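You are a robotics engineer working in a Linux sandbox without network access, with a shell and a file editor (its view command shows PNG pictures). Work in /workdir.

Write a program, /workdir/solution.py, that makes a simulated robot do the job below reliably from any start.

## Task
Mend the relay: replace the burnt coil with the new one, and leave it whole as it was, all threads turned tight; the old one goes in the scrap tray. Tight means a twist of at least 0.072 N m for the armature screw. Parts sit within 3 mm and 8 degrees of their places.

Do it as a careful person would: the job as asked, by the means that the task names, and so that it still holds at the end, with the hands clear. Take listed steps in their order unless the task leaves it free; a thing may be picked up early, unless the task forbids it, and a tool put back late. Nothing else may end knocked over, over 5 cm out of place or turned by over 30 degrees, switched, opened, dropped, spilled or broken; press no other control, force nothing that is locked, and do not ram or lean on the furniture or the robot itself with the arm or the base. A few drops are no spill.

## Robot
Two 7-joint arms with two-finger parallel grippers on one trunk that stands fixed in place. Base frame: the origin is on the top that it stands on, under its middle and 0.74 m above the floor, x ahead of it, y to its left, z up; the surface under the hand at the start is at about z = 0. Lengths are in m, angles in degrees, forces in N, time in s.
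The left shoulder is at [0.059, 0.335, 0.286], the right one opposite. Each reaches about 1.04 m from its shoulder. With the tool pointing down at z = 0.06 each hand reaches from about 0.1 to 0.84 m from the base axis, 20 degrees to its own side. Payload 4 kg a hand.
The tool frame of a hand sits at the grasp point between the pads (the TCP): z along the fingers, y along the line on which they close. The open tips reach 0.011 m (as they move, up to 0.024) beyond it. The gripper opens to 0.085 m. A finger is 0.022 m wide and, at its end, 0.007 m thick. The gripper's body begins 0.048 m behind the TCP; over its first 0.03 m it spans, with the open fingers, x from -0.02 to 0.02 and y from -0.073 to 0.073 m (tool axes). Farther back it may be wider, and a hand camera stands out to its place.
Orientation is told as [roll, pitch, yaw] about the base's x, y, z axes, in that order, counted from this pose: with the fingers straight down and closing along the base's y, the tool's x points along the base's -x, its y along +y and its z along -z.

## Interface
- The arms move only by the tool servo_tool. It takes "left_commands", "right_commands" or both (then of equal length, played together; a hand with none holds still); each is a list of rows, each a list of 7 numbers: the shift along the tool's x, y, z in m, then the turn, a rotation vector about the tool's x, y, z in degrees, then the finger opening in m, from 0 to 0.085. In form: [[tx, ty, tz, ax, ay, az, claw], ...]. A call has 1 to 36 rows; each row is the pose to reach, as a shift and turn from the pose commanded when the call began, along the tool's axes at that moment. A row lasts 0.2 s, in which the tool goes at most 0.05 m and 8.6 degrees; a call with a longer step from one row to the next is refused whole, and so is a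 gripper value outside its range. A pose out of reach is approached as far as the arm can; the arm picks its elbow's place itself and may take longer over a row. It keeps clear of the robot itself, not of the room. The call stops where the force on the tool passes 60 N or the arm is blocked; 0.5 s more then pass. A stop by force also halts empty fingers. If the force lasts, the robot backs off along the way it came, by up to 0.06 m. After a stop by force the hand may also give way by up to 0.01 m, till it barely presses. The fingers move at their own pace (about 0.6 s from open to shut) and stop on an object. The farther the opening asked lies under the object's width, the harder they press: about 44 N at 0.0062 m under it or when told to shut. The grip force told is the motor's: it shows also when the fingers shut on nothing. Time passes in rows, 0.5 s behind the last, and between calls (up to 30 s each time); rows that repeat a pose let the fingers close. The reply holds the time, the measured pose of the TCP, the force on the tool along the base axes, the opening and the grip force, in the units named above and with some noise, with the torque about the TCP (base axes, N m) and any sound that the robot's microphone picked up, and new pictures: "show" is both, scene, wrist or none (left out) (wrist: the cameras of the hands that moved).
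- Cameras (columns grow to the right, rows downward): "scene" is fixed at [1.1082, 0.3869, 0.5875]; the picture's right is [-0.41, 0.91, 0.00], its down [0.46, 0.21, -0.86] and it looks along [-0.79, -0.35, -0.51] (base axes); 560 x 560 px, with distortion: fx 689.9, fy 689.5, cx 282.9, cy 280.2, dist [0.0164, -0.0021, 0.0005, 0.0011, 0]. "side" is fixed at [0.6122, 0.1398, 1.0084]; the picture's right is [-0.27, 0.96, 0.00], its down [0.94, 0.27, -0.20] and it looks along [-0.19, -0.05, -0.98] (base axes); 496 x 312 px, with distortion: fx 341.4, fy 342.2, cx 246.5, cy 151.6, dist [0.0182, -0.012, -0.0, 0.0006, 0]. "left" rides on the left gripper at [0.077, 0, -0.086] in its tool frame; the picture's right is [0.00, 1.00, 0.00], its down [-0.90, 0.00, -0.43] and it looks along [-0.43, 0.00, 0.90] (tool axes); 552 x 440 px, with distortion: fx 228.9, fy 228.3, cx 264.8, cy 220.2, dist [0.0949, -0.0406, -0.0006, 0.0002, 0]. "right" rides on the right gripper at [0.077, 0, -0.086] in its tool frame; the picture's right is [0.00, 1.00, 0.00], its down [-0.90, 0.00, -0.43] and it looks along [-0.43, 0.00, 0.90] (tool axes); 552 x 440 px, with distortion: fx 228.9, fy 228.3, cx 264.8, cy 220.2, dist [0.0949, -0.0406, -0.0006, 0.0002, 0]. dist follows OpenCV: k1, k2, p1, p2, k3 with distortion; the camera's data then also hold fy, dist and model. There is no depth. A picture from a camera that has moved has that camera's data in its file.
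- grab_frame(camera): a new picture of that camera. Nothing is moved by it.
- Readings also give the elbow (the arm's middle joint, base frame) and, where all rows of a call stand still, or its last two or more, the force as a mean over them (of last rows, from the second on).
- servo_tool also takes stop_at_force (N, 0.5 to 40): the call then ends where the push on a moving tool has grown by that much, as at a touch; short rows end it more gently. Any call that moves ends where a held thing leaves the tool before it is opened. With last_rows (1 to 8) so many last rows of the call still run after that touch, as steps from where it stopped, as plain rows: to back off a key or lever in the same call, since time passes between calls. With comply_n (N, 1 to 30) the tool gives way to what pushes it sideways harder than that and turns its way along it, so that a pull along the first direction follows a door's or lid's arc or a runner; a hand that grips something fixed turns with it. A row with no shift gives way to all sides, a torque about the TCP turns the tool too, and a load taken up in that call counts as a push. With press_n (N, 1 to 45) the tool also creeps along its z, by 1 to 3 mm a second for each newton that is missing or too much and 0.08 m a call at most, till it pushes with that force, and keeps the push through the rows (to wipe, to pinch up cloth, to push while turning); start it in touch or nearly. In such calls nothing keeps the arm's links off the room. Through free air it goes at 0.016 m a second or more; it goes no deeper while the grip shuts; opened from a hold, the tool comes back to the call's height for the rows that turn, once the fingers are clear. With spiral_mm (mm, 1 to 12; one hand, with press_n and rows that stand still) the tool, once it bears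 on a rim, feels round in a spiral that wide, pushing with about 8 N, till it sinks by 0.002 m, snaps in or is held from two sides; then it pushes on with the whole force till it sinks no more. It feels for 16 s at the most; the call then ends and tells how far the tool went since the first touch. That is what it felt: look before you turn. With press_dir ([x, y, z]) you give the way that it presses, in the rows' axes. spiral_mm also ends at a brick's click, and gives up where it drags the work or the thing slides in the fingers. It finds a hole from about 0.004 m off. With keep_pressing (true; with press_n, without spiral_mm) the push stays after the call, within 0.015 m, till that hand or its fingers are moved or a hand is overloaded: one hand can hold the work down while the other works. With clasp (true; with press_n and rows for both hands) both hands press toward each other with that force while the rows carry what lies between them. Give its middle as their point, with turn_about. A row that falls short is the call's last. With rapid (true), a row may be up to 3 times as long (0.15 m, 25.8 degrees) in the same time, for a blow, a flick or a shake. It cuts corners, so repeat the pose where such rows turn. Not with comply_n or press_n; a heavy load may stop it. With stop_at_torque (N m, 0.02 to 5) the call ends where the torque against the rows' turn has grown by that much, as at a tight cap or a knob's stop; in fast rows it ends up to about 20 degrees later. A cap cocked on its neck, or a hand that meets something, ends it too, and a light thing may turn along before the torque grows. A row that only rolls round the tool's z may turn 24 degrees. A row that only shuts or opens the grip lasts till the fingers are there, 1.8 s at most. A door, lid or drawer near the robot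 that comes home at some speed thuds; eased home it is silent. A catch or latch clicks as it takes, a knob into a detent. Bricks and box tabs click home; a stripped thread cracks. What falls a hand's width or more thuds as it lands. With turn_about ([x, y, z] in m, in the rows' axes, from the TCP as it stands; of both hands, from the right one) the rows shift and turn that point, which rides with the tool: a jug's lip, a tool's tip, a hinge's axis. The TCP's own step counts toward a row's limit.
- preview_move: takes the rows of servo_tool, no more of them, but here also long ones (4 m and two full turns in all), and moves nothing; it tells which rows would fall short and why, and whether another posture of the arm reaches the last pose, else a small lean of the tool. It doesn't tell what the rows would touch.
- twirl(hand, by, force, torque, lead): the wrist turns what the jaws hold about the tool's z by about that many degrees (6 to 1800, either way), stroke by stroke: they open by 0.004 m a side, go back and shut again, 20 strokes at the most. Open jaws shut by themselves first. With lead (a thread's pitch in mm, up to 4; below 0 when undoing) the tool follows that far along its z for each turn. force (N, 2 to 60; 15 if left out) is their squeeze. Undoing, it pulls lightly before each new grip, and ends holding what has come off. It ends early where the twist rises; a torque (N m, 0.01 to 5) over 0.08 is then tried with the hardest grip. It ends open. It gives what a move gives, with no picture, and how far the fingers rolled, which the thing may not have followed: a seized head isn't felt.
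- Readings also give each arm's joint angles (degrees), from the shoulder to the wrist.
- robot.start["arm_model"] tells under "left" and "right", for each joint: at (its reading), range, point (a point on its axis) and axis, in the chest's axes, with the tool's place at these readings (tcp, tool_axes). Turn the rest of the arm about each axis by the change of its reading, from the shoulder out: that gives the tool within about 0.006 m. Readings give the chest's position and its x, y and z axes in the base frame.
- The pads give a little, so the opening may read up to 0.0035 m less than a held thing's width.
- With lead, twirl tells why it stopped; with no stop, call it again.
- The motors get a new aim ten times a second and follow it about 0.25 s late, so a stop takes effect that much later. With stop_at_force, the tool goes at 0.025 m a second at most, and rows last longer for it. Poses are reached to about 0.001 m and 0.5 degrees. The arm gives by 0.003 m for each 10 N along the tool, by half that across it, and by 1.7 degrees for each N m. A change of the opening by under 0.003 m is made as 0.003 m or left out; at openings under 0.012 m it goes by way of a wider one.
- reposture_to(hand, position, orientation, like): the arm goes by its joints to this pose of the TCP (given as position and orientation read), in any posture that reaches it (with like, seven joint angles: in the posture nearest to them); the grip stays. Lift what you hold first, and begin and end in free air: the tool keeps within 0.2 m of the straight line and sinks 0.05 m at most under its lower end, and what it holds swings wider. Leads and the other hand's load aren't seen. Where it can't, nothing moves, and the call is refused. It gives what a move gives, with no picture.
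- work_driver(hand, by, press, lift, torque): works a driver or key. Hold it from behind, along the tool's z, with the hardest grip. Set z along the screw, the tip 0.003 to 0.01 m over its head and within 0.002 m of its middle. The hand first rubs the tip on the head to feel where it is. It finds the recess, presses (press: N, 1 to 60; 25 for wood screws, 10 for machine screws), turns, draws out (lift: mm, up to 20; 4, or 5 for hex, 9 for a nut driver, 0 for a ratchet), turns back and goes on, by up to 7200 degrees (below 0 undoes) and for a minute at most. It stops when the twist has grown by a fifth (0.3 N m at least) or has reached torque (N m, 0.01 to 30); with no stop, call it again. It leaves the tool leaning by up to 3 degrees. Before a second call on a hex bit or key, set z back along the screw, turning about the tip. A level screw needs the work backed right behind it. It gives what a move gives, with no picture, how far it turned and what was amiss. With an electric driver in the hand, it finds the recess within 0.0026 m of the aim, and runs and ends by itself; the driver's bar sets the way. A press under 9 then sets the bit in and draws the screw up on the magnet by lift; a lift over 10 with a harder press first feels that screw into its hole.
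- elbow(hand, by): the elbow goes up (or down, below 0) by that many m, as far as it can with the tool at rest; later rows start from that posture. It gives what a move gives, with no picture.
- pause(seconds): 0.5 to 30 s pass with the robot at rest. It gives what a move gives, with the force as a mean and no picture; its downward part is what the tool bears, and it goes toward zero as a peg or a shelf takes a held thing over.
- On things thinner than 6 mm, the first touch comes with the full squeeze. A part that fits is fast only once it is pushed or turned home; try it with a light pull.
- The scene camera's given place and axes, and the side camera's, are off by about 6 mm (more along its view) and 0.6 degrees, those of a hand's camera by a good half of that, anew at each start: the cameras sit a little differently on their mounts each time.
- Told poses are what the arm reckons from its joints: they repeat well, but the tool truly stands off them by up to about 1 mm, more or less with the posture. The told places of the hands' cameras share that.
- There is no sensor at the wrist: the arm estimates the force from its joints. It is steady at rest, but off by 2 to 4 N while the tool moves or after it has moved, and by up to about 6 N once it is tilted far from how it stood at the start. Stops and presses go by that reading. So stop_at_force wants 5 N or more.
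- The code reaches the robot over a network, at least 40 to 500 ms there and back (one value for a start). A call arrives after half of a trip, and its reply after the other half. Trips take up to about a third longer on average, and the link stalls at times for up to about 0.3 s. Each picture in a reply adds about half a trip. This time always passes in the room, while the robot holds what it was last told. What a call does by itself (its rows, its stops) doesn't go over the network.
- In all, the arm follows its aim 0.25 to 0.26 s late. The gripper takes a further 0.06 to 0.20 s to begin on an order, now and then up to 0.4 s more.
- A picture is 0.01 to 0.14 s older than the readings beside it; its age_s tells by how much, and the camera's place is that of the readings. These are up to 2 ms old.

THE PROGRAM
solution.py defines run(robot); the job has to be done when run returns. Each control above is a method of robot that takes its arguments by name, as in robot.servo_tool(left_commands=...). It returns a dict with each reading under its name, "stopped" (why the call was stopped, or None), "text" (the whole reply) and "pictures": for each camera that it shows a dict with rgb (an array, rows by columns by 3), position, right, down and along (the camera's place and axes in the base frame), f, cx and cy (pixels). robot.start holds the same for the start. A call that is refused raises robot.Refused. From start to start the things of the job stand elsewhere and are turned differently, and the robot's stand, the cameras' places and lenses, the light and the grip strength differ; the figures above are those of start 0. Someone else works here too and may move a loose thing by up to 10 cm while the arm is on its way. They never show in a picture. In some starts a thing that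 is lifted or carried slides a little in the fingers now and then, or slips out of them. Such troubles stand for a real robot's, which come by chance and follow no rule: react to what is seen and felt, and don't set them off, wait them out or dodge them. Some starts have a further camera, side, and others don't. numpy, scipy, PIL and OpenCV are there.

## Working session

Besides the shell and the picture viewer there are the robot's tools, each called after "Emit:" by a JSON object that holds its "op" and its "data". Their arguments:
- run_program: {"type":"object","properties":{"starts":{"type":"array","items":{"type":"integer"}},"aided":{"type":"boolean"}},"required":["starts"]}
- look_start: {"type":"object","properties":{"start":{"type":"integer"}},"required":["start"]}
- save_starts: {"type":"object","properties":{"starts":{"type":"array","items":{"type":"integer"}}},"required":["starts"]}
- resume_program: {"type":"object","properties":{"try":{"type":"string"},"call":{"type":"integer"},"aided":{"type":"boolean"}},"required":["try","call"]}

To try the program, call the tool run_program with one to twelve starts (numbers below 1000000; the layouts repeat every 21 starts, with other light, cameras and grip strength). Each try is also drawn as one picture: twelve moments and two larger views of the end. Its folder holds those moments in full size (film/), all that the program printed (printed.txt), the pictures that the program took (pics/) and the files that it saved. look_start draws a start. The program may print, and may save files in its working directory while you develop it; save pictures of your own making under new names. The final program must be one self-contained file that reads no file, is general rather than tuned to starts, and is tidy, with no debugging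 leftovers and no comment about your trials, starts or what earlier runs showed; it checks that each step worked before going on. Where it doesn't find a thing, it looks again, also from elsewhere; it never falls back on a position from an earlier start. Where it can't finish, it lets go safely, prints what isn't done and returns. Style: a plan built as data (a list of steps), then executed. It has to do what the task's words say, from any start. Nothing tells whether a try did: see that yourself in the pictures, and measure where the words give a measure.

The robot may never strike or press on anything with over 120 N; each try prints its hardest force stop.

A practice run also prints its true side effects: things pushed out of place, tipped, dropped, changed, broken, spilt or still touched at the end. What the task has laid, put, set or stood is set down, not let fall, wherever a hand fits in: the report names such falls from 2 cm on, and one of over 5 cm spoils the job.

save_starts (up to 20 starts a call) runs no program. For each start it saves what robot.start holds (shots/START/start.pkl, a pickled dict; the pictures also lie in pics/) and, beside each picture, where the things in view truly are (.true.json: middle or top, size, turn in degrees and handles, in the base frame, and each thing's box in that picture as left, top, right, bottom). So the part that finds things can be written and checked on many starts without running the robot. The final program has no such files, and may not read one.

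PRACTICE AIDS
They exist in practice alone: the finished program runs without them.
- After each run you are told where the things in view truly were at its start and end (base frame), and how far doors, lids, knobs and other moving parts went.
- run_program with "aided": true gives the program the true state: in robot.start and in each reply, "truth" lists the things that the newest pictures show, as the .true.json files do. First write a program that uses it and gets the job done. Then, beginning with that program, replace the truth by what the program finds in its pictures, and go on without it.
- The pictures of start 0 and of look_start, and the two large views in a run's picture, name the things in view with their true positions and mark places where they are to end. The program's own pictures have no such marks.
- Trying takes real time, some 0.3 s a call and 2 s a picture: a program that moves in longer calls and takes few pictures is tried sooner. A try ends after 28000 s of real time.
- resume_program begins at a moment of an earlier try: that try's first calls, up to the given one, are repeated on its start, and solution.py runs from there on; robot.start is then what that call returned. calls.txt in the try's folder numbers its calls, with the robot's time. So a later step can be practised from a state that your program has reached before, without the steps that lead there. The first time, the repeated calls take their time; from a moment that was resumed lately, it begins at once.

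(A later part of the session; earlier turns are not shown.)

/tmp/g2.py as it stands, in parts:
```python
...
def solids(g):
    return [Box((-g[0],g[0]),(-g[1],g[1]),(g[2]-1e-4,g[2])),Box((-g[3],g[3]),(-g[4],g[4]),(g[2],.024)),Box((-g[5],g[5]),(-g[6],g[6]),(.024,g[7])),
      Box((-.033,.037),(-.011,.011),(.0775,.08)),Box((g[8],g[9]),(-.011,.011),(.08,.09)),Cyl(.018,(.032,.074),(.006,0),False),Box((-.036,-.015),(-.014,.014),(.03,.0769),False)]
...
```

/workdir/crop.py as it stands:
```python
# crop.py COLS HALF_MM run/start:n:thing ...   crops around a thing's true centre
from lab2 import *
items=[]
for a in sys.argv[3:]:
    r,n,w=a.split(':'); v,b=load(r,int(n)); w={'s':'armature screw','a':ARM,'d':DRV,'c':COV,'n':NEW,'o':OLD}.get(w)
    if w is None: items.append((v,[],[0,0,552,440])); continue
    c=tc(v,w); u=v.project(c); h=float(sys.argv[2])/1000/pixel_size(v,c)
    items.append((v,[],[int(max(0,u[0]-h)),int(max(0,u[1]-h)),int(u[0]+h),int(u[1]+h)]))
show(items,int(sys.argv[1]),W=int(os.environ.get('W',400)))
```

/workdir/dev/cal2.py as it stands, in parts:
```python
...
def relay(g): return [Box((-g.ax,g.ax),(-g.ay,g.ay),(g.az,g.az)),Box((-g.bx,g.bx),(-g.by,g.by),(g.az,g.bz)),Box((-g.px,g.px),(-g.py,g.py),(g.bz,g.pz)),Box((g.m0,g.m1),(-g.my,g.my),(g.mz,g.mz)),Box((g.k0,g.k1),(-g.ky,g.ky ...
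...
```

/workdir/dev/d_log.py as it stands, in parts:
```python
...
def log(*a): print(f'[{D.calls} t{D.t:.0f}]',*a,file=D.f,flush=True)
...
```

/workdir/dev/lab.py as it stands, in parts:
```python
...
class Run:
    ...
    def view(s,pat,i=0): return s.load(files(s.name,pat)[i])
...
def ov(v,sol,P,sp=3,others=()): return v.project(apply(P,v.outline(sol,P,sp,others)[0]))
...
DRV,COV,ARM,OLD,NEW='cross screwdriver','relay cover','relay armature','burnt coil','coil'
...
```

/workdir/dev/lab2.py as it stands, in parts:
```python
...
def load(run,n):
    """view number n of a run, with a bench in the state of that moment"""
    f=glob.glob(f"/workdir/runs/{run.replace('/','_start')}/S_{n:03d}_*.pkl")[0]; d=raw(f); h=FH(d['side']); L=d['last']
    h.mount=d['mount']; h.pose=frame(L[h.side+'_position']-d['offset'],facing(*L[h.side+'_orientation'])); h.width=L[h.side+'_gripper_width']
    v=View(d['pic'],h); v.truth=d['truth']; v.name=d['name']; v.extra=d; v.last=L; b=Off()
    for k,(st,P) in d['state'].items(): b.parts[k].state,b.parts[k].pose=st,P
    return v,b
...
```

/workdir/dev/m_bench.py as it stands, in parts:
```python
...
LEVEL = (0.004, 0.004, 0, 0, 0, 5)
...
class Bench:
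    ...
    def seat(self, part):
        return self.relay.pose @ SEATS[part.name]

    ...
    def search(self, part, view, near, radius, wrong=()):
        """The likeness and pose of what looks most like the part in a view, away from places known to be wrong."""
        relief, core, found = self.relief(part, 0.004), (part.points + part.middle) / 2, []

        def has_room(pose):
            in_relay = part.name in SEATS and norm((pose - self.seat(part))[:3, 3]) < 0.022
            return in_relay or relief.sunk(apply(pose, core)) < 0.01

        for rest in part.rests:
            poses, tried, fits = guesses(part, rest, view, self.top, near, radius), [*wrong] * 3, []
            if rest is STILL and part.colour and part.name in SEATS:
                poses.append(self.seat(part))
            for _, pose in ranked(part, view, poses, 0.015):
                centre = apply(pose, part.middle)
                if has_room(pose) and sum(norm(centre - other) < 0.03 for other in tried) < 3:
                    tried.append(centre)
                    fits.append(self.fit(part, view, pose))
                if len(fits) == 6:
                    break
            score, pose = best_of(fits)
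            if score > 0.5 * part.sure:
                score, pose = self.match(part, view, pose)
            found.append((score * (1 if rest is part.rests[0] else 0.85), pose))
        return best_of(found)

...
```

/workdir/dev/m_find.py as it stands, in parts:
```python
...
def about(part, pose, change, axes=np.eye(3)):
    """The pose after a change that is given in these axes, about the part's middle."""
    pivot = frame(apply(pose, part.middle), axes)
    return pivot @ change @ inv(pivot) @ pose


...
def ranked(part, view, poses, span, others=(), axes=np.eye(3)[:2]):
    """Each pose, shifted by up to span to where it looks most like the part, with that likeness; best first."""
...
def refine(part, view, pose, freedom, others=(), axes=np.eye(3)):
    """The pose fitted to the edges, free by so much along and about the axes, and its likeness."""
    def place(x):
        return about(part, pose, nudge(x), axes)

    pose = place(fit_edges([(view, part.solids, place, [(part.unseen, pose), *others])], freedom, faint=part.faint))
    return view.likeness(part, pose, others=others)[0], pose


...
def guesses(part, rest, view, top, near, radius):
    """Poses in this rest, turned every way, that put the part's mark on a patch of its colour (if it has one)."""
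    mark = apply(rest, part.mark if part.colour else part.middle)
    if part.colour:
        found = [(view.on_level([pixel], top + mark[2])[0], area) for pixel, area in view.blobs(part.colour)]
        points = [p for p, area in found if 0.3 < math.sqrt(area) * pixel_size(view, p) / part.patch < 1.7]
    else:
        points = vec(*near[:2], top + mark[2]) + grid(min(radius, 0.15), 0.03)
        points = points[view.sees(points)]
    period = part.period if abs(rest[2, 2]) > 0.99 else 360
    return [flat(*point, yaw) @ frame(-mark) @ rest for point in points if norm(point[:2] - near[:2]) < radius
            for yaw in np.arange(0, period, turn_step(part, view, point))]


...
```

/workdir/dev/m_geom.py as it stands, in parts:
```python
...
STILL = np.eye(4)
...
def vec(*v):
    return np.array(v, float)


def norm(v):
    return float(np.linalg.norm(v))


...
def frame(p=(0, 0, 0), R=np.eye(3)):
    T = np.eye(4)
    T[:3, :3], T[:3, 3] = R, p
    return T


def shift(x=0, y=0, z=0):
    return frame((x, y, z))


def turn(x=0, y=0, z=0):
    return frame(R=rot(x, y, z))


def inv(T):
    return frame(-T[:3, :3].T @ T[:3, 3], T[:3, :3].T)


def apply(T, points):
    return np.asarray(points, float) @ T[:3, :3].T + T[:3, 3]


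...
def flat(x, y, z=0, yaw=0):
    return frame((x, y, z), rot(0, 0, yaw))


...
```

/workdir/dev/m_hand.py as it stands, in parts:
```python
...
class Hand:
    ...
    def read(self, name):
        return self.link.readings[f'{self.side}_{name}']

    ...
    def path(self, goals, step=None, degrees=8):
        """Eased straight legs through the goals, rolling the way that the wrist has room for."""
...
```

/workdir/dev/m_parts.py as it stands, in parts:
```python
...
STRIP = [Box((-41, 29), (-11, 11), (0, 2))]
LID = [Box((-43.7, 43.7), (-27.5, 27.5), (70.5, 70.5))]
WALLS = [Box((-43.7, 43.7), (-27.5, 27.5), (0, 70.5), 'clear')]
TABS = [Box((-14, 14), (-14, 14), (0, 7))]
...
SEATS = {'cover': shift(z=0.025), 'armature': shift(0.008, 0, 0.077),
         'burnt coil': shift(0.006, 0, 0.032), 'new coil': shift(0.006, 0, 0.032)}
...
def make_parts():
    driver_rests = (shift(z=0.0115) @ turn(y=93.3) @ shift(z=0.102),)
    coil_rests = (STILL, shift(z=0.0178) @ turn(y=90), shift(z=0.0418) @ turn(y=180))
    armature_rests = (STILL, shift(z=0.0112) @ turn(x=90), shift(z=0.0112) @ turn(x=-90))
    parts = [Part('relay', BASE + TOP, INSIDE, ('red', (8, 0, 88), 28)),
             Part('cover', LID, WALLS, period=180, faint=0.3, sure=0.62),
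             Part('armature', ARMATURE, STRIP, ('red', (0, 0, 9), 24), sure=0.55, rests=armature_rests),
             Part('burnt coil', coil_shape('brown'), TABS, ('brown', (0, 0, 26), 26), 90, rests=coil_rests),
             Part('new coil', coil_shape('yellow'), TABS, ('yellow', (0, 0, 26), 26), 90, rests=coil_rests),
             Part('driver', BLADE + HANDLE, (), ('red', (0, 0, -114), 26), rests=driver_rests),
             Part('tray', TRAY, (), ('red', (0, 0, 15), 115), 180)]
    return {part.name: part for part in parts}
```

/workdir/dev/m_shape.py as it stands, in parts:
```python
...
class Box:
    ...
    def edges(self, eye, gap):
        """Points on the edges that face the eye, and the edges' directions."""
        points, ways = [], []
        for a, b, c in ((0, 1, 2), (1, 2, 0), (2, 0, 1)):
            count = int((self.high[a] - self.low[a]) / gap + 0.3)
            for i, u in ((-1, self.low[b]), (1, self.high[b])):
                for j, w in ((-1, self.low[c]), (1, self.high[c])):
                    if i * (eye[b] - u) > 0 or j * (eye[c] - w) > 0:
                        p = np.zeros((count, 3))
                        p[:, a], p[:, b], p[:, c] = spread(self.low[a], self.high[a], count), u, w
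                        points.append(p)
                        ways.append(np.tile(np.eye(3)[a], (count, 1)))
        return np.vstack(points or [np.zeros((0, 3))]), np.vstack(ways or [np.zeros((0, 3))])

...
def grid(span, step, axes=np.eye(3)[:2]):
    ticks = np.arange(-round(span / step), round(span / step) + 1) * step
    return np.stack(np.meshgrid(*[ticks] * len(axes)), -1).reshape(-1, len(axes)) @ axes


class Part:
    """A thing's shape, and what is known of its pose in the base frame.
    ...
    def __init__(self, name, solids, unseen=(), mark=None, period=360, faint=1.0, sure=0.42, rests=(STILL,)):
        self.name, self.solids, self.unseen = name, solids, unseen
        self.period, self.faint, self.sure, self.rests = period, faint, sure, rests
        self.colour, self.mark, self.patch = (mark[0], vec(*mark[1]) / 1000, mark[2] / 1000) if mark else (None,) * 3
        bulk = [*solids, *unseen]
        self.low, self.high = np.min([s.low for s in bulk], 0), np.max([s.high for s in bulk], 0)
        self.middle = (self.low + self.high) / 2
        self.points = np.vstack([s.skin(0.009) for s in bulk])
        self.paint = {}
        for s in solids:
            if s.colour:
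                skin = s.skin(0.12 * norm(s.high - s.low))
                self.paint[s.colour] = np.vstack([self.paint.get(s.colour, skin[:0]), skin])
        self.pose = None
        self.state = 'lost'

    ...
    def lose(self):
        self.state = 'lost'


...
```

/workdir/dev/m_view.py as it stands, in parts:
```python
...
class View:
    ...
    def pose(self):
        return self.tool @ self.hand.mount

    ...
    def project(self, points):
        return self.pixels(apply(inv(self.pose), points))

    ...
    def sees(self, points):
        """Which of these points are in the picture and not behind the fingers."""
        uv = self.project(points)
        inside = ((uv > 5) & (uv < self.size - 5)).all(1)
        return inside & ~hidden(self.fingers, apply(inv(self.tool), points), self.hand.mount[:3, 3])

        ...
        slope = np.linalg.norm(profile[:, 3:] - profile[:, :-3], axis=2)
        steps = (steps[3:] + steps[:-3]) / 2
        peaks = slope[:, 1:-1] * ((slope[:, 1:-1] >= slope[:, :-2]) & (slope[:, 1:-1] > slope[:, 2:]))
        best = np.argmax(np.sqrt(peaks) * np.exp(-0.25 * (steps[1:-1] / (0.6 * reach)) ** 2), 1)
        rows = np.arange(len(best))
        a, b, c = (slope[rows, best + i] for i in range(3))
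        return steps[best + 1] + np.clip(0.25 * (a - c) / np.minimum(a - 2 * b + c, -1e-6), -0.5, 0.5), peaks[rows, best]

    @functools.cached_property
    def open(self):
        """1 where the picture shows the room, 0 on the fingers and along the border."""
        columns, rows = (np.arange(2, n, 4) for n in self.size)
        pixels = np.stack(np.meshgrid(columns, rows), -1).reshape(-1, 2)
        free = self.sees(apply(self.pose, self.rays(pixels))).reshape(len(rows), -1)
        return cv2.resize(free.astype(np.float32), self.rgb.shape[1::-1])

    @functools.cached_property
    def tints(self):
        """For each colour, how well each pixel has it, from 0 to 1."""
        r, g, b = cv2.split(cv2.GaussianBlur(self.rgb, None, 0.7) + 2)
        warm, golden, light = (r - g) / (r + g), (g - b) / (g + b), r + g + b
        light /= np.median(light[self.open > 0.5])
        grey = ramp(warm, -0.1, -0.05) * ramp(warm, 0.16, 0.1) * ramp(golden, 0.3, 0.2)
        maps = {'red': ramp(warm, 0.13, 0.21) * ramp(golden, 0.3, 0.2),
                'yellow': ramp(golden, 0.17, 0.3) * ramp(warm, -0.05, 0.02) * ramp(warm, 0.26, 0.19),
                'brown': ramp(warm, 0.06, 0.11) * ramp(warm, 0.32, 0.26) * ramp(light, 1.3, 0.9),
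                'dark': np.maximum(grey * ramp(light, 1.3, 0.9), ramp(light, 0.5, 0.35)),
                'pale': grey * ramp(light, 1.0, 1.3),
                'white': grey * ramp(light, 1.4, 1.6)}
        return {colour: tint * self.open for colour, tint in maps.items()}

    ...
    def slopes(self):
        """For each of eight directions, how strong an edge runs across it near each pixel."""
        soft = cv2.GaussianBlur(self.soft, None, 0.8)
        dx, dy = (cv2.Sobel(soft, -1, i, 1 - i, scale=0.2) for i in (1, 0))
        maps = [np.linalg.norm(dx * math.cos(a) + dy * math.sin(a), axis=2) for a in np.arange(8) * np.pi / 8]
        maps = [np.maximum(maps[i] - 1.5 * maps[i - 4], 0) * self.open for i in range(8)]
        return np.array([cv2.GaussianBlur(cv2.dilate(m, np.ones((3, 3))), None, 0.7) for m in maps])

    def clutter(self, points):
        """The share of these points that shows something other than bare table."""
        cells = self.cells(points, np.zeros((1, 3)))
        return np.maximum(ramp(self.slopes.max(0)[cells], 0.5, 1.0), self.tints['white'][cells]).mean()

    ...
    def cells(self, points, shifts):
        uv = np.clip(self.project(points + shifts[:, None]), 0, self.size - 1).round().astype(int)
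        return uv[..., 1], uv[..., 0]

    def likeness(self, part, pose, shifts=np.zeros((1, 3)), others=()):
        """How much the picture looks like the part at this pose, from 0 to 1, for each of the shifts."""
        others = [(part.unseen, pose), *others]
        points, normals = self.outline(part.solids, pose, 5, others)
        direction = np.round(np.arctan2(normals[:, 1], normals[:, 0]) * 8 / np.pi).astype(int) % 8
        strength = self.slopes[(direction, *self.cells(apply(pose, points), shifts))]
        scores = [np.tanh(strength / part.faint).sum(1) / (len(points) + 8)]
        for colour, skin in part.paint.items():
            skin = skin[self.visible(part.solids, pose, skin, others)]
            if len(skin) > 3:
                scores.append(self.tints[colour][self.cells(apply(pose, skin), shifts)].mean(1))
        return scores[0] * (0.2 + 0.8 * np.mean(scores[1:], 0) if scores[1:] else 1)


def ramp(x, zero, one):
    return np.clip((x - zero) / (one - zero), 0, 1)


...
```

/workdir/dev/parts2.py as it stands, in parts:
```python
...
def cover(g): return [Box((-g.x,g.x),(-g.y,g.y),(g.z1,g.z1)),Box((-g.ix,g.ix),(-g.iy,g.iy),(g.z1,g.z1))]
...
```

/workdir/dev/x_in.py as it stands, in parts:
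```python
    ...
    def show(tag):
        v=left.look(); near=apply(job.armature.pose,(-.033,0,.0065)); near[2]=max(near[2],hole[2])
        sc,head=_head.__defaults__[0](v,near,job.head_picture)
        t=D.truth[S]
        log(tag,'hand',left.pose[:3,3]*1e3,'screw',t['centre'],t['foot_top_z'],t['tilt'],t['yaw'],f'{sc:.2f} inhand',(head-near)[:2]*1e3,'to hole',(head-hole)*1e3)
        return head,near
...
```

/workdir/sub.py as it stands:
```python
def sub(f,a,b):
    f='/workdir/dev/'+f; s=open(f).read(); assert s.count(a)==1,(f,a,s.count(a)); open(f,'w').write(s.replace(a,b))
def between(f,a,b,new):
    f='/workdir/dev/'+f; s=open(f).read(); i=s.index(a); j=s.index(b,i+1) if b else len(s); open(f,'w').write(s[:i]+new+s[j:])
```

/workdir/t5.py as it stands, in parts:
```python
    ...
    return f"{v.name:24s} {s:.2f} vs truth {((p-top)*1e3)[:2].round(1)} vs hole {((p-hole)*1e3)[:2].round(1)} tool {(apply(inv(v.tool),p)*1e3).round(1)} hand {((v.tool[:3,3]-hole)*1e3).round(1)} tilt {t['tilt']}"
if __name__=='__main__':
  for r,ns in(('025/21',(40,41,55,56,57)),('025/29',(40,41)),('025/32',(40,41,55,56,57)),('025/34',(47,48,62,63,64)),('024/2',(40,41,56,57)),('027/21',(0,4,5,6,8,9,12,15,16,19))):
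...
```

View /workdir/m.png

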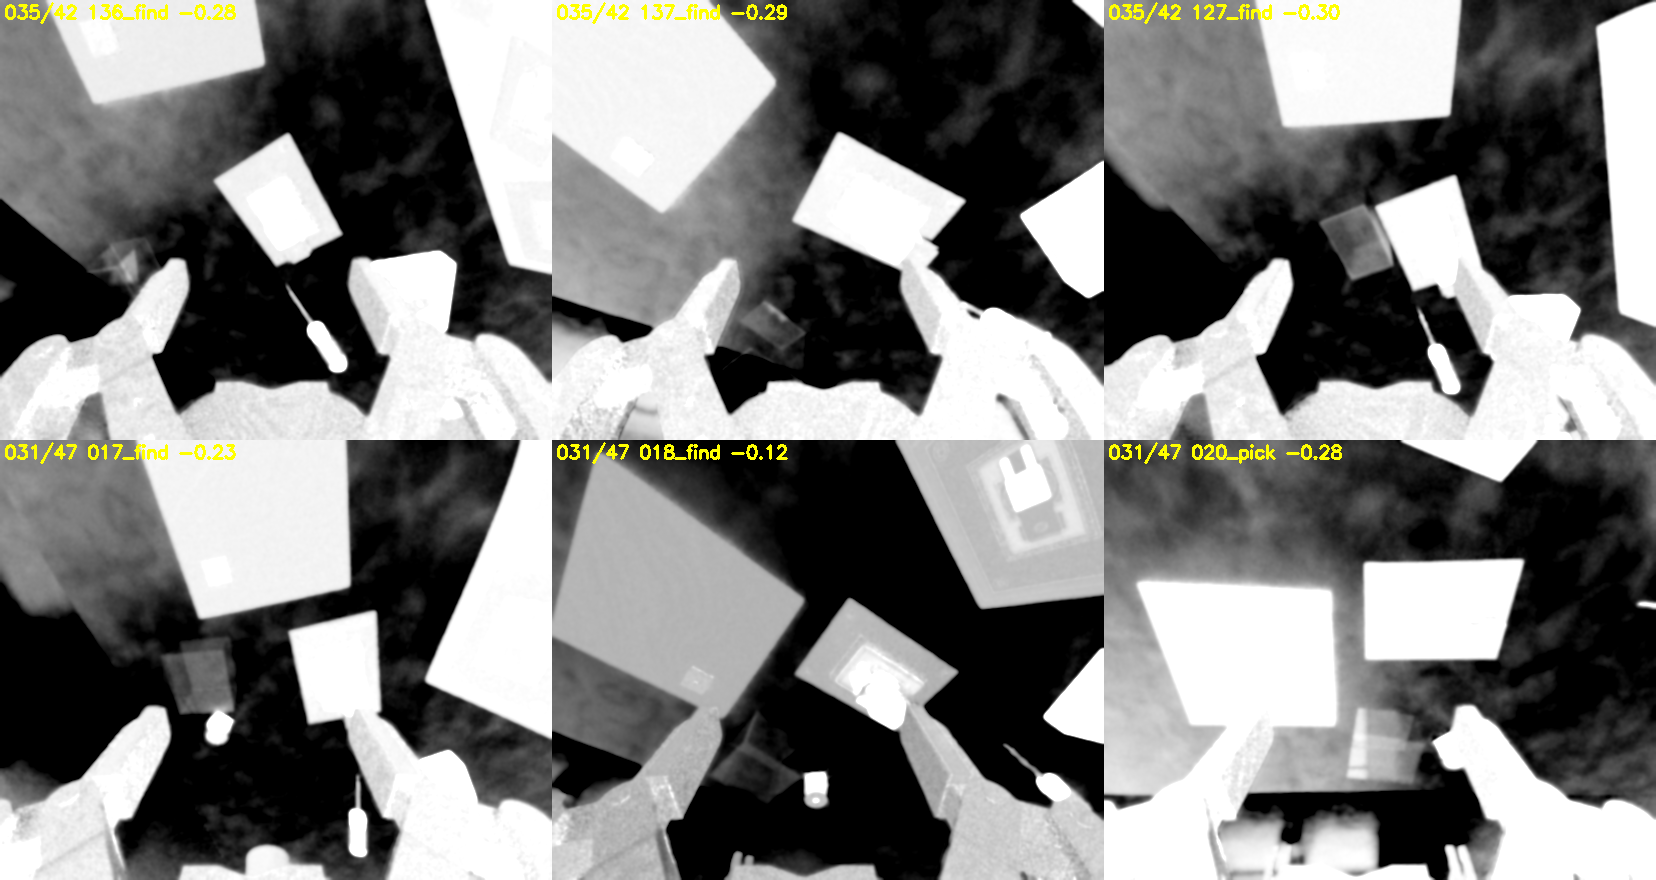

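```bash
cd /workdir && cat > /tmp/e1.py <<'EOF'
from sub import *
sub('m_shape.py','''                    if i * (eye[b] - u) > 0 or j * (eye[c] - w) > 0:''','''                    if i * (eye[b] - u) > 0 or j * (eye[c] - w) > 0 or self.colour == 'clear':''')
sub('m_shape.py','''            if s.colour:
''','''            if s.colour and not self.clear:
''')
sub('m_shape.py','''        self.paint = {}
''','''        self.clear, self.paint = solids[0].colour == 'clear', {}
''')
sub('m_view.py','''                'white': grey''','''                'green': cv2.erode(ramp(warm, -0.005, -0.03), np.ones((5, 5))),
                'white': grey''')
sub('m_view.py','''        strength = self.slopes[(direction, *self.cells(apply(pose, points), shifts))]
        scores = [np.tanh(strength / part.faint).sum(1) / (len(points) + 8)]
''','''        cells = self.cells(apply(pose, points), shifts)
        strength = np.tanh(self.slopes[(direction, *cells)] / part.faint)
        counts = self.tints['green'][cells] if part.clear else np.ones(strength.shape)
        scores = [(counts * strength).sum(1) / (0.7 * counts.sum(1) + 0.3 * len(points) + 8)]
''')
sub('m_parts.py','''LID = [Box((-43.7, 43.7), (-27.5, 27.5), (70.5, 70.5))]
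WALLS =''','COVER =')
sub('m_parts.py',"Part('cover', LID, WALLS, period=180, faint=0.3, sure=0.62)","Part('cover', COVER, period=180, faint=0.3, sure=0.42, rests=cover_rests)")
sub('m_parts.py','''    parts = [Part('relay\'''','''    cover_rests = (STILL, shift(z=0.0437) @ turn(y=90), shift(z=0.0275) @ turn(x=90))
    parts = [Part('relay\'''')
EOF
cp -r dev /tmp/dev_bak_035; ./py /tmp/e1.py; cat > /tmp/t4.py <<'EOF'
from lab2 import *
def truepose(p,t):
    R=np.eye(4) if t['tilt']<20 else turn(x=180) if t['tilt']>160 else turn(x=90)
    return flat(*t['centre'],t['yaw'])@R@frame(-p.middle)
if __name__=='__main__':
  for d in sorted(glob.glob('runs/03[125]_*')):
    r=d[5:].replace('_start','/'); out=[]
    for l in open(d+'/log.txt'):
        if ' match cover' in l:
            n=int(l.split()[5][:3])
            if any(o[0]==n for o in out) or len(out)>(11 if r=='031/47' else 7): continue
            v,b=load(r,n); p=b.cover; t=v.truth[COV]; P=truepose(p,t)
            if v.sees(apply(P,p.points)).mean()<.5: continue
            sc,Q=refine(p,v,P,LEVEL); out.append((n,sc,norm((apply(Q,p.middle)-t['centre'])[:2])*1e3,t['tilt']))
    print(r,' '.join(f"{n}:{s:.2f}/{e:.1f}"+(f'T{t}' if t else '') for n,s,e,t in out))
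EOF
./py /tmp/t4.py
```

```text
031/42 17:0.53/0.8
031/43 17:0.49/1.5 80:0.51/0.9 81:0.41/1.0 82:0.32/0.8
031/45 17:0.52/0.6
031/47 17:0.60/1.0T90 18:0.62/0.7T90 19:0.62/0.4T90 20:0.44/0.5T90 21:0.66/0.7T90 22:0.56/0.9T90 23:0.63/1.0T90 24:0.56/1.0T90 25:0.64/0.8T90 26:0.59/1.2T90 27:0.44/1.2T90
031/48 17:0.54/0.3 79:0.55/0.1 80:0.52/0.3 81:0.44/0.4
031/49 20:0.54/0.4
031/51 17:0.55/0.6 70:0.56/0.4 71:0.54/0.4 72:0.46/0.3
031/54 
031/56 17:0.54/0.9 94:0.57/0.6 95:0.54/1.0 96:0.58/0.4 97:0.55/0.5 98:0.49/0.5 99:0.54/0.3 100:0.56/0.7
031/57 17:0.53/0.6 71:0.52/0.5 72:0.48/0.3 73:0.39/0.4
031/60 24:0.49/0.8
031/61 17:0.54/1.0
032/12 9:0.55/0.6
032/42 9:0.52/0.7
032/45 9:0.52/0.7
032/54 9:0.54/0.6 129:0.54/0.2 130:0.51/0.2 131:0.42/0.4
032/60 9:0.49/0.9 73:0.50/0.6 74:0.48/0.9 75:0.38/0.7
032/61 9:0.50/1.1 193:0.48/1.0 194:0.53/1.1 195:0.51/1.1 196:0.39/0.5 197:0.52/0.9 198:0.53/1.4 199:0.49/1.2
035/12 9:0.54/0.6 117:0.56/0.7 118:0.55/0.6 119:0.43/0.6
035/42 9:0.52/0.7 124:0.57/0.6 125:0.51/0.8 126:0.43/0.7 127:0.60/0.1 128:0.57/0.3 129:0.52/0.3 130:0.48/0.4
035/54 9:0.56/0.9 10:0.53/0.7 11:0.51/1.0 12:0.43/0.4 13:0.52/0.4 156:0.55/0.6 157:0.53/0.5 158:0.43/0.7
035/61 9:0.51/0.7 173:0.55/0.1 174:0.48/0.6 175:0.39/0.5
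```

```bash
cd /workdir && cat >> dev/m_find.py <<'EOF'


def veil(part, view, pose):
    """How much of the picture around a clear box is explained by its four walls and its lid, from 0 to 1."""
    corners = view.project(apply(pose, list(itertools.product(*zip(part.low, part.high)))))
    low, high = np.clip((corners.min(0) - 8, corners.max(0) + 8), 0, view.size - 1).astype(int)
    u, v = (grid.ravel() for grid in np.meshgrid(*(np.linspace(a, b, 60).astype(int) for a, b in zip(low, high))))
    eye = inv(pose) @ view.pose
    rays, layers = view.rays(np.c_[u, v]) @ eye[:3, :3].T + 1e-9, np.zeros((len(u), 3))
    for axis, level in ((0, part.low), (0, part.high), (1, part.low), (1, part.high), (2, part.high)):
        hits = eye[:3, 3] + rays * (level[axis] - eye[axis, 3]) / rays[:, axis, None]
        layers[:, axis] += (abs(hits - part.middle) < part.high - part.middle + 1e-6).all(1)
    x, y = (np.c_[u, v] - (low + high) / 2).T / 50
    ground, colours = np.c_[np.ones_like(x), x, y, x * x, x * y, y * y], view.soft[v, u]

    def unexplained(terms):
        green = weight = view.tints['green'][v, u, None] + 1e-6
        for _ in range(4):
            rest = np.linalg.norm(colours - terms @ np.linalg.lstsq(weight * terms, weight * colours, rcond=None)[0], axis=1)
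            weight = green / np.sqrt(1 + (rest[:, None] / 0.3) ** 2)
        return green[:, 0] @ np.log(1 + (rest / 0.3) ** 2)

    return 1 - unexplained(np.c_[ground, layers]) / unexplained(ground)
EOF
cat > /tmp/t5.py <<'EOF'
from lab2 import *
sys.path.insert(0,'/tmp')
exec(open('/tmp/t4.py').read().split("if __name__")[0])
for r,ns in (('031/47',range(17,28)),('035/42',(124,125,126,127,128,136,137,138)),('031/43',(17,80,81,82)),('032/60',(73,74,75)),('031/56',(94,95,96,97))):
    for n in ns:
        v,b=load(r,n); p=b.cover; t=v.truth[COV]; P=truepose(p,t)
        if v.sees(apply(P,p.points)).mean()<.3: continue
        sc,Q=refine(p,v,P,LEVEL); F=Q@shift(z=.0705)@turn(x=180)
        t0=time.time(); a=veil(p,v,Q); dt=time.time()-t0
        fal=[]
        for rest in p.rests:
            if n%3==0 or n>130:
                c=[(s,X) for s,X in ranked(p,v,guesses(p,rest,v,b.top,vec(*t['centre']),.1),.015) if norm(apply(X,p.middle)-t['centre'])>.008 or rest is not p.rests[2*(t['tilt']==90)]][:1]
                for s,X in c:
                    s,X=refine(p,v,X,LEVEL); fal.append(f"{s:.2f}/{max(veil(p,v,X),veil(p,v,X@shift(z=.0705)@turn(x=180))):.2f}@{norm(apply(X,p.middle)-t['centre'])*1e3:.0f}")
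        print(r,n,t['tilt'],f'{sc:.2f} veil {a:.2f} flipped {veil(p,v,F):.2f}',*fal)
EOF
time ./py /tmp/t5.py
```

```text
031/47 17 90 0.60 veil 0.19 flipped 0.18
031/47 18 90 0.62 veil 0.13 flipped 0.14 0.52/0.05@11 0.45/0.16@79 0.39/0.00@92
031/47 19 90 0.62 veil 0.19 flipped 0.19
031/47 20 90 0.44 veil 0.16 flipped 0.14
031/47 21 90 0.66 veil 0.16 flipped 0.15 0.52/0.16@18 0.49/0.13@23 0.47/0.16@30
031/47 22 90 0.56 veil 0.17 flipped 0.15
031/47 23 90 0.63 veil 0.16 flipped 0.16
031/47 24 90 0.56 veil 0.17 flipped 0.15 0.45/0.11@10 0.40/-0.01@18 0.46/0.05@12
031/47 25 90 0.64 veil 0.16 flipped 0.16
031/47 26 90 0.59 veil 0.18 flipped 0.17
031/47 27 90 0.44 veil 0.13 flipped 0.13 0.48/0.27@58 0.41/-0.08@36 0.51/0.04@90
035/42 124 0 0.57 veil 0.41 flipped 0.20
035/42 125 0 0.51 veil 0.47 flipped 0.19
035/42 126 0 0.43 veil 0.23 flipped 0.14 0.46/0.04@96 0.42/0.00@92 0.38/0.09@105
035/42 127 0 0.60 veil 0.36 flipped 0.06
035/42 128 0 0.57 veil 0.25 flipped 0.19
035/42 136 179 0.56 veil 0.10 flipped 0.09 0.51/0.09@7 0.44/0.06@10 0.54/0.09@45
031/43 17 0 0.49 veil 0.47 flipped 0.20
031/43 80 0 0.51 veil 0.43 flipped 0.17
031/43 81 0 0.41 veil 0.47 flipped 0.17 0.41/0.38@84 0.36/0.20@14 0.42/0.34@82
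031/43 82 0 0.32 veil 0.28 flipped 0.09
032/60 73 0 0.50 veil 0.41 flipped 0.24
032/60 74 0 0.48 veil 0.52 flipped 0.18
032/60 75 0 0.38 veil 0.31 flipped 0.16 0.41/0.13@102 0.35/0.11@21 0.37/0.04@104
031/56 94 0 0.57 veil 0.26 flipped 0.11
031/56 95 0 0.54 veil 0.32 flipped 0.03
031/56 96 0 0.58 veil 0.31 flipped 0.10 0.47/0.08@9 0.49/0.21@8 0.52/0.20@13
031/56 97 0 0.55 veil 0.39 flipped 0.08
real	4m20.172s
user	4m16.713s
sys	0m8.870s
```

```bash
cd /workdir && cat > /tmp/e1.py <<'EOF'
from sub import *
sub('m_view.py','''    def clutter(self, points):''','''    @functools.cached_property
    def lines(self):
        """The same for edges that are faint but long and straight, with the picture's grain taken off."""
        x, y = np.meshgrid(*[np.arange(-9, 10)] * 2)
        maps = []
        for a in np.arange(8) * np.pi / 8:
            across, along = x * math.cos(a) + y * math.sin(a), y * math.cos(a) - x * math.sin(a)
            kernel = across * np.exp(-0.5 * (across / 1.1) ** 2 - 0.5 * (along / 4) ** 2)
            maps.append(np.linalg.norm(cv2.filter2D(self.soft, -1, 2 * kernel / abs(kernel).sum()), axis=2))
        maps = np.array([cv2.dilate(m, np.ones((3, 3))) for m in maps])
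        return np.maximum(maps - 1.2 * np.median(maps[:, self.tints['green'] > 0.5]) - 0.5 * np.roll(maps, 4, 0) * KK, 0)

    def clutter(self, points):''')
sub('m_view.py','np.tanh(self.slopes[(direction, *cells)] / part.faint)','np.tanh((self.lines if part.clear else self.slopes)[(direction, *cells)] / part.faint)')
EOF
./py /tmp/e1.py; cat > /tmp/t5.py <<'EOF'
from lab2 import *
import lab
exec(open('/tmp/t4.py').read().split("if __name__")[0])
rng=np.random.default_rng(0)
for KK,faint in ((0,.3),(0,.15),(0,.08),(1,.15)):
  lab.KK=KK; out=[]
  for r,ns in (('031/47',(17,18,19,20,24,27)),('035/42',(124,126,127,136)),('031/43',(17,81,82)),('032/60',(73,75)),('031/56',(94,96))):
    for n in ns:
        v,b=load(r,n); p=b.cover; t=v.truth[COV]; P=truepose(p,t)
        p.faint=.3; _,Q=refine(p,v,P,LEVEL); p.faint=faint; sc=v.likeness(p,Q)[0]
        sh=grid(.12,.003); sh=sh[np.linalg.norm(sh,axis=1)>.08]
        f=max(v.likeness(p,about(p,Q,turn(z=a)),sh).max() for a in(0,30,60,90,120,150))
        out.append(f'{sc:.2f}/{f:.2f}')
  print(KK,faint,*out)
EOF
time ./py /tmp/t5.py
```

```text
0 0.3 0.71/0.45 0.72/0.46 0.74/0.39 0.61/0.51 0.70/0.50 0.59/0.60 0.61/0.41 0.48/0.40 0.65/0.50 0.71/0.53 0.53/0.38 0.43/0.43 0.35/0.42 0.52/0.32 0.43/0.39 0.53/0.34 0.51/0.48
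0 0.15 0.83/0.55 0.83/0.58 0.84/0.48 0.73/0.61 0.80/0.61 0.70/0.69 0.73/0.46 0.61/0.46 0.74/0.56 0.83/0.66 0.60/0.46 0.51/0.48 0.47/0.47 0.59/0.38 0.55/0.49 0.60/0.43 0.57/0.54
0 0.08 0.87/0.62 0.88/0.65 0.89/0.55 0.78/0.71 0.85/0.70 0.75/0.74 0.83/0.52 0.69/0.52 0.78/0.60 0.87/0.73 0.67/0.53 0.59/0.52 0.57/0.52 0.65/0.49 0.65/0.55 0.66/0.52 0.62/0.57
1 0.15 0.76/0.41 0.74/0.43 0.80/0.39 0.60/0.46 0.68/0.43 0.57/0.58 0.63/0.36 0.54/0.38 0.67/0.47 0.73/0.50 0.53/0.34 0.43/0.41 0.36/0.40 0.51/0.25 0.45/0.39 0.50/0.28 0.50/0.43
real	0m31.895s
user	0m29.730s
sys	0m2.368s
```

```bash
cd /workdir && cat > /tmp/e1.py <<'EOF'
from sub import *
between('m_find.py','\n\ndef veil(',None,'')
sub('m_view.py',' * KK','')
sub('m_view.py','''        counts = self.tints['green'][cells] if part.clear else np.ones(strength.shape)
        scores = [(counts * strength).sum(1) / (0.7 * counts.sum(1) + 0.3 * len(points) + 8)]
''','''        scores = [strength.sum(1) / (len(points) + 8)]
        if part.clear:
            weights = 1 + (apply(pose, points)[:, 2] > apply(pose, part.points)[:, 2].max() - 0.002)
            counted = weights * self.tints['green'][cells]
            return (counted * strength).sum(1) / (0.7 * counted.sum(1) + 0.3 * weights.sum() + 12)
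''')
sub('m_parts.py','faint=0.3, sure=0.42','faint=0.15, sure=0.5')
sub('m_find.py',"(part.unseen, pose), *others])], freedom, faint=part.faint))","(part.unseen, pose), *others])], freedom, faint=max(part.faint, 0.3)))")
sub('m_find.py','''        points = vec(*near[:2], top + mark[2]) + grid(min(radius, 0.15), 0.03)
''','''        points = vec(*near[:2], top + mark[2]) + grid(min(radius, 0.36), 0.06)
''')
sub('m_find.py',"abs(rest[2, 2]) > 0.99 else 360","abs(rest[2, 2]) > 0.99 or part.clear else 360")
sub('m_bench.py','ranked(part, view, poses, 0.015)','ranked(part, view, poses, 0.03 if part.clear else 0.015)')
sub('m_bench.py','''            in_relay = part.name in SEATS and norm((pose - self.seat(part))[:3, 3]) < 0.022
''','''            in_relay = part.colour and part.name in SEATS and norm((pose - self.seat(part))[:3, 3]) < 0.022
''')
sub('m_bench.py','''            if rest is STILL and part.colour and part.name in SEATS:
''','''            if part is not self.relay and part is not self.tray:
                poses = [pose for pose in poses if pose[0, 3] < 0.38 or pose[1, 3] > self.relay.pose[1, 3] - 0.19]
            if rest is STILL and part.colour and part.name in SEATS:
''')
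sub('m_bench.py','(1 if rest is part.rests[0] else 0.85)','(1 if rest is part.rests[0] or part.clear else 0.85)')
EOF
./py /tmp/e1.py; cat > /tmp/t5.py <<'EOF'
from lab2 import *
exec(open('/tmp/t4.py').read().split("if __name__")[0])
from multiprocessing import Pool
def f(a):
    r,n=a; v,b=load(r,n); p=b.cover; t=v.truth[COV]; P=truepose(p,t); p.lose(); t0=time.time()
    if n<9: 
        _,b=load(r,9); p=b.cover; p.lose()
    sc,Q=b.search(p,v,vec(.5,.15,0),.3)
    return f"{r} {n} T{t['tilt']} true {refine(p,v,P,LEVEL)[0]:.2f} seen {v.sees(apply(P,p.points)).mean():.1f} found {sc:.2f} err {norm(apply(Q,p.middle)-t['centre'])*1e3:.0f} up {abs(Q[2,:3]).argmax()} {time.time()-t0:.0f}s"
A=[(r,n) for r,ns in (('031/47',(17,18,19,20,24,27,1,2)),('035/42',(124,126,127,136,137,1,3)),('031/43',(17,81,82,1)),('032/60',(73,75,2)),('031/56',(94,96))) for n in ns]
cv2.setNumThreads(1)
for l in Pool(2).imap(f,A): print(l)
EOF
time OMP_NUM_THREADS=1 ./py /tmp/t5.py
```

```text
031/47 17 T90 true 0.79 seen 1.0 found 0.79 err 1 up 1 21s
031/47 18 T90 true 0.77 seen 1.0 found 0.77 err 1 up 1 30s
031/47 19 T90 true 0.81 seen 1.0 found 0.81 err 1 up 1 31s
031/47 20 T90 true 0.60 seen 1.0 found 0.67 err 210 up 0 27s
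031/47 24 T90 true 0.69 seen 1.0 found 0.55 err 187 up 1 28s
031/47 27 T90 true 0.53 seen 1.0 found 0.59 err 99 up 2 29s
031/47 1 T0 true 0.00 seen 0.5 found 0.47 err 159 up 1 11s
031/47 2 T0 true 0.18 seen 1.0 found 0.48 err 264 up 0 7s
035/42 124 T0 true 0.71 seen 1.0 found 0.71 err 1 up 2 18s
035/42 126 T0 true 0.61 seen 0.8 found 0.75 err 148 up 1 71s
035/42 127 T0 true 0.73 seen 1.0 found 0.74 err 0 up 2 19s
035/42 136 T179 true 0.74 seen 0.5 found 0.73 err 5 up 2 18s
035/42 137 T179 true 0.57 seen 0.2 found 0.67 err 248 up 2 30s
035/42 1 T0 true 0.00 seen 0.0 found 0.42 err 287 up 0 11s
035/42 3 T0 true 0.32 seen 1.0 found 0.56 err 232 up 0 6s
031/43 17 T0 true 0.64 seen 1.0 found 0.64 err 2 up 2 24s
031/43 81 T0 true 0.54 seen 1.0 found 0.60 err 2 up 2 33s
031/43 82 T0 true 0.46 seen 0.8 found 0.53 err 23 up 0 54s
031/43 1 T0 true 0.19 seen 0.4 found 0.52 err 54 up 0 8s
032/60 73 T0 true 0.63 seen 1.0 found 0.66 err 1 up 2 14s
032/60 75 T0 true 0.54 seen 0.8 found 0.61 err 147 up 1 83s
032/60 2 T0 true 0.47 seen 1.0 found 0.57 err 337 up 0 8s
031/56 94 T0 true 0.62 seen 1.0 found 0.66 err 0 up 2 21s
031/56 96 T0 true 0.62 seen 1.0 found 0.67 err 224 up 1 24s
real	5m19.203s
user	10m0.013s
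sys	0m20.319s
```

```bash
cd /workdir && cat > /tmp/t6.py <<'EOF'
from lab2 import *
from multiprocessing import Pool
def f(a):
    r,n=a; v,b=load(r,n)
    if n<9: _,b=load(r,9)
    p=b.cover; p.lose(); return b.search(p,v,vec(.5,.15,0),.3)
A=[('035/42',126),('031/47',20),('031/56',96),('032/60',2),('035/42',137),('031/47',27)]
cv2.setNumThreads(1); items=[]
for a,(sc,Q) in zip(A,Pool(2).map(f,A)):
    v,b=load(*a); items.append((v,[ov(v,b.cover.solids,Q,5)],[0,0,552,440]))
show(items,3,W=552)
EOF
OMP_NUM_THREADS=1 ./py /tmp/t6.py
```

```text
(no output)
```

View /workdir/m.png

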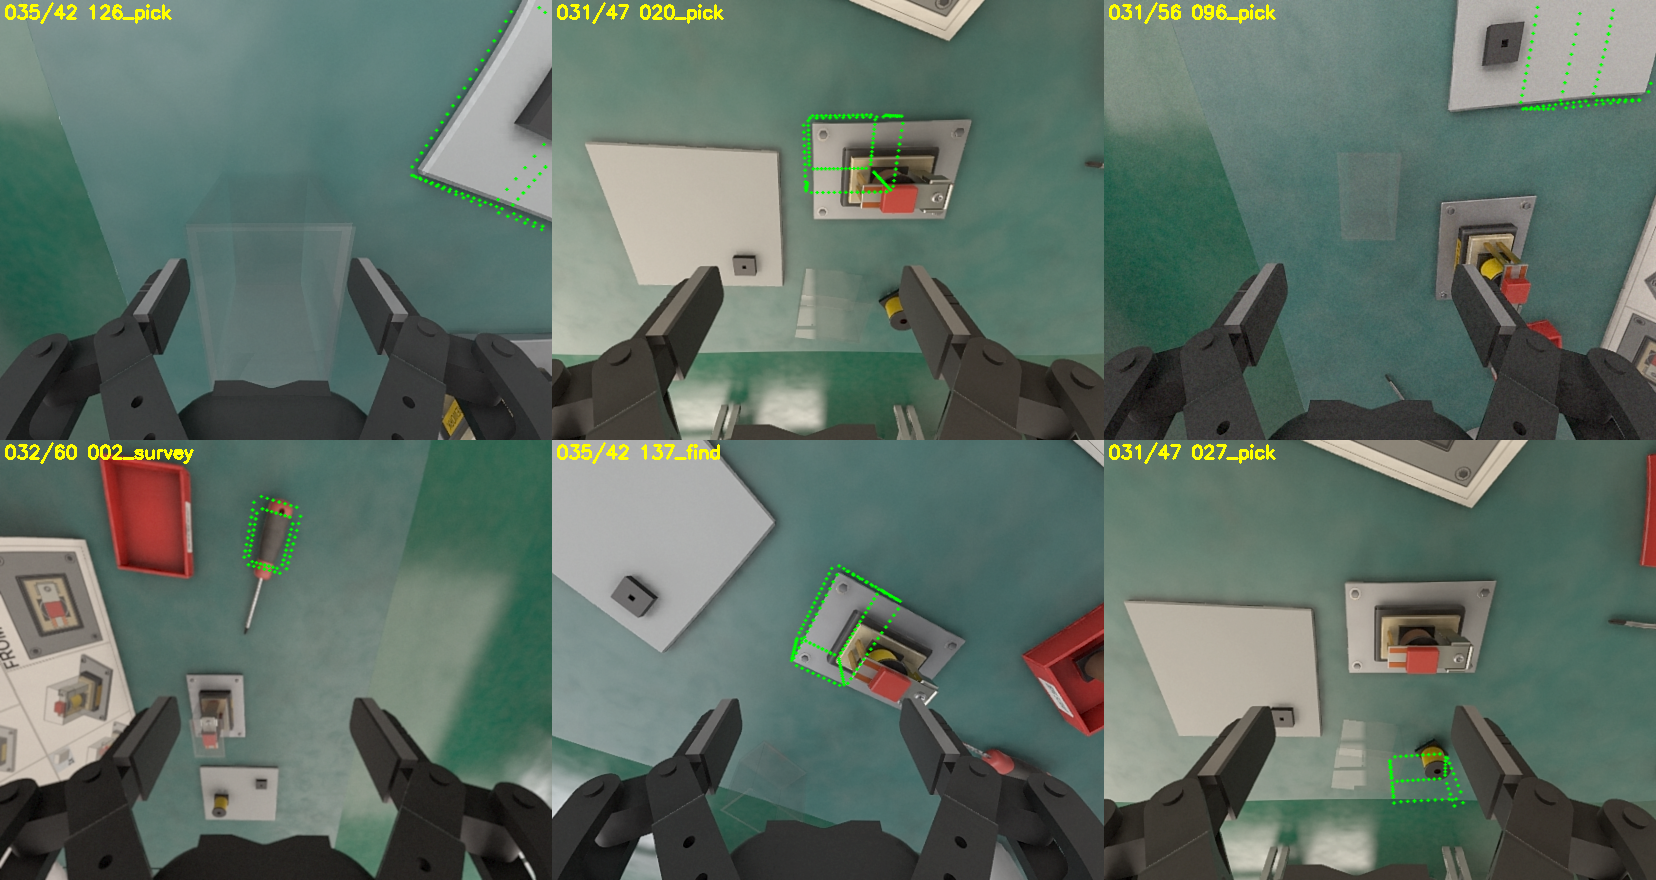

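```bash
cd /workdir && cat > /tmp/e1.py <<'EOF'
from sub import *
sub('m_view.py',"cv2.erode(ramp(warm, -0.005, -0.03), np.ones((5, 5)))","cv2.erode(ramp(warm, -0.005, -0.03) * self.open, np.ones((13, 13)))")
sub('m_view.py',"(0.7 * counted.sum(1) + 0.3 * weights.sum() + 12)","(0.5 * counted.sum(1) + 0.5 * weights.sum() + 12)")
sub('m_find.py',"points = points[view.sees(points)]","points = points[view.sees(points)]\n        points = points[view.tints['green'][view.cells(points, grid(0.03, 0.03))].mean(0) > 0.4]")
EOF
./py /tmp/e1.py; time OMP_NUM_THREADS=1 ./py /tmp/t5.py
```

```text
031/47 17 T90 true 0.77 seen 1.0 found 0.77 err 1 up 1 13s
031/47 18 T90 true 0.67 seen 1.0 found 0.66 err 1 up 1 12s
031/47 19 T90 true 0.79 seen 1.0 found 0.79 err 0 up 1 17s
031/47 20 T90 true 0.48 seen 1.0 found 0.50 err 1 up 1 15s
031/47 24 T90 true 0.59 seen 1.0 found 0.59 err 1 up 1 17s
031/47 27 T90 true 0.39 seen 1.0 found 0.37 err 38 up 0 17s
031/47 1 T0 true 0.00 seen 0.5 found 0.43 err 285 up 2 10s
031/47 2 T0 true 0.02 seen 1.0 found 0.33 err 269 up 1 7s
035/42 124 T0 true 0.72 seen 1.0 found 0.72 err 1 up 2 17s
035/42 126 T0 true 0.52 seen 0.8 found 0.56 err 1 up 2 81s
035/42 127 T0 true 0.69 seen 1.0 found 0.71 err 0 up 2 18s
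035/42 136 T179 true 0.69 seen 0.5 found 0.68 err 5 up 2 18s
035/42 137 T179 true 0.50 seen 0.2 found 0.32 err 322 up 2 21s
035/42 1 T0 true 0.00 seen 0.0 found 0.44 err 423 up 1 12s
035/42 3 T0 true 0.01 seen 1.0 found 0.48 err 234 up 0 8s
031/43 17 T0 true 0.65 seen 1.0 found 0.65 err 2 up 2 29s
031/43 81 T0 true 0.54 seen 1.0 found 0.61 err 2 up 2 42s
031/43 82 T0 true 0.38 seen 0.8 found 0.52 err 140 up 2 78s
031/43 1 T0 true 0.01 seen 0.4 found 0.43 err 416 up 1 12s
032/60 73 T0 true 0.63 seen 1.0 found 0.66 err 1 up 2 18s
032/60 75 T0 true 0.45 seen 0.8 found 0.48 err 2 up 2 75s
032/60 2 T0 true 0.30 seen 1.0 found 0.49 err 337 up 0 6s
031/56 94 T0 true 0.63 seen 1.0 found 0.66 err 0 up 2 15s
031/56 96 T0 true 0.63 seen 1.0 found 0.66 err 1 up 2 15s
real	4m52.589s
user	9m7.678s
sys	0m19.715s
```

```bash
cd /workdir && W=330 ./py crop.py 5 50 032/45:48:a 032/45:49:a 032/45:50:a 032/45:51:a 032/45:54:a 032/45:48:s 032/45:49:s 032/45:50:s 032/45:51:s 032/45:54:s; grep -h "SCREW\|armature screw" runs/031_start6[01]/log.txt | cut -c1-100 | head; grep -c . runs/031_start6[01]/log.txt; ls runs/031_start60 runs/031_start61 | grep S_ | tr '\n' ' ' | sed 's/S_//g; s/.pkl//g' | cut -c600-2600
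```

```text
[350 t934] SCREW [0.475, 0.21, 0.016] tilt 16
[352 t938] SCREW [0.473, 0.21, 0.032] tilt 1
[371 t981] SCREW [0.474, 0.214, 0.005] tilt 58
[678 t1806] END {'coil': ([0.556, 0.07, 0.053], -179.0, 0), 'relay armature': ([0.555, 0.068, 0.084]
[688 t1887] SCREW [0.411, 0.215, 0.004] tilt 73
[1005 t2588] END {'coil': ([0.507, 0.07, 0.053], 0.0, 0), 'relay armature': ([0.491, 0.21, 0.007], 1
runs/031_start60/log.txt:297
runs/031_start61/log.txt:486
eview_hold 051_release 052_scrap_coil 053_review_hold 054_release 055_pick 056_pick 057_pick 058_review_hold 059_release 060_pick 061_pick 062_pick 063_review_hold 064_lead_screw_in 065_fit_armature 066_review_hold 067_review_hold 068_release 069_pick 070_pick 071_pick 072_review_hold 073_lead_screw_in 074_fit_armature 075_review_hold 076_review_hold 077_release 078_pick 079_pick 080_pick 081_review_hold 082_lead_screw_in 083_lead_screw_in 084_lead_screw_in 085_lead_screw_in 086_lead_screw_in 087_lead_screw_in 088_fit_armature 089_release 090_pick 091_pick 092_pick 093_gauge_tip 094_gauge_tip 095_gauge_tip 096_gauge_tip 097_gauge_tip 098_gauge_tip 099_gauge_tip 100_gauge_tip 101_gauge_tip 102_gauge_tip 103_gauge_tip 104_gauge_tip 105_gauge_tip 106_gauge_tip 107_gauge_tip 108_gauge_tip 109_gauge_tip 110_gauge_tip 111_gauge_tip 112_gauge_tip 113_gauge_tip 114_gauge_tip 115_gauge_tip 116_gauge_tip 117_gauge_tip 118_gauge_tip 119_gauge_tip 120_gauge_tip 121_gauge_tip 122_gauge_tip 001_survey 002_survey 003_survey 004_measure 005_measure 006_measure 007_measure 008_measure 009_pick 010_pick 011_pick 012_review_hold 013_review_hold 014_release 015_ready_coil 016_ready_coil 017_release 018_measure 019_measure 020_measure 021_measure 022_measure 023_measure 024_measure 025_measure 026_measure 027_measure 028_pick 029_pick 030_pick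 031_gauge_tip 032_gauge_tip 033_gauge_tip 034_find 035_find 036_pick 037_pick 038_pick 039_release 040_find 041_find 042_pick 043_pick 044_pick 045_gauge_tip 046_find 047_find 048_pick 049_pick 050_pick 051_release 052_find 053_find 054_pick 055_pick 056_pick 057_gauge_tip 058_find 059_find 060_pick 061_pick 062_pick 063_find 064_find 065_pick 066_pick 067_pick 068_release 069_find 070_find 071_pick 072_pick 073_pick 074_gauge_tip 075_gauge_tip 076_gauge_tip 077_find 078_find 079_pick 080_pick 081_pick 082_release 083_find 084_find 085_pick 086_pick 087_pick 088_gauge_tip 089_gauge_tip 090_gauge_tip 091_find 092_find 093_pick 094_pick 095_pick 096_
```

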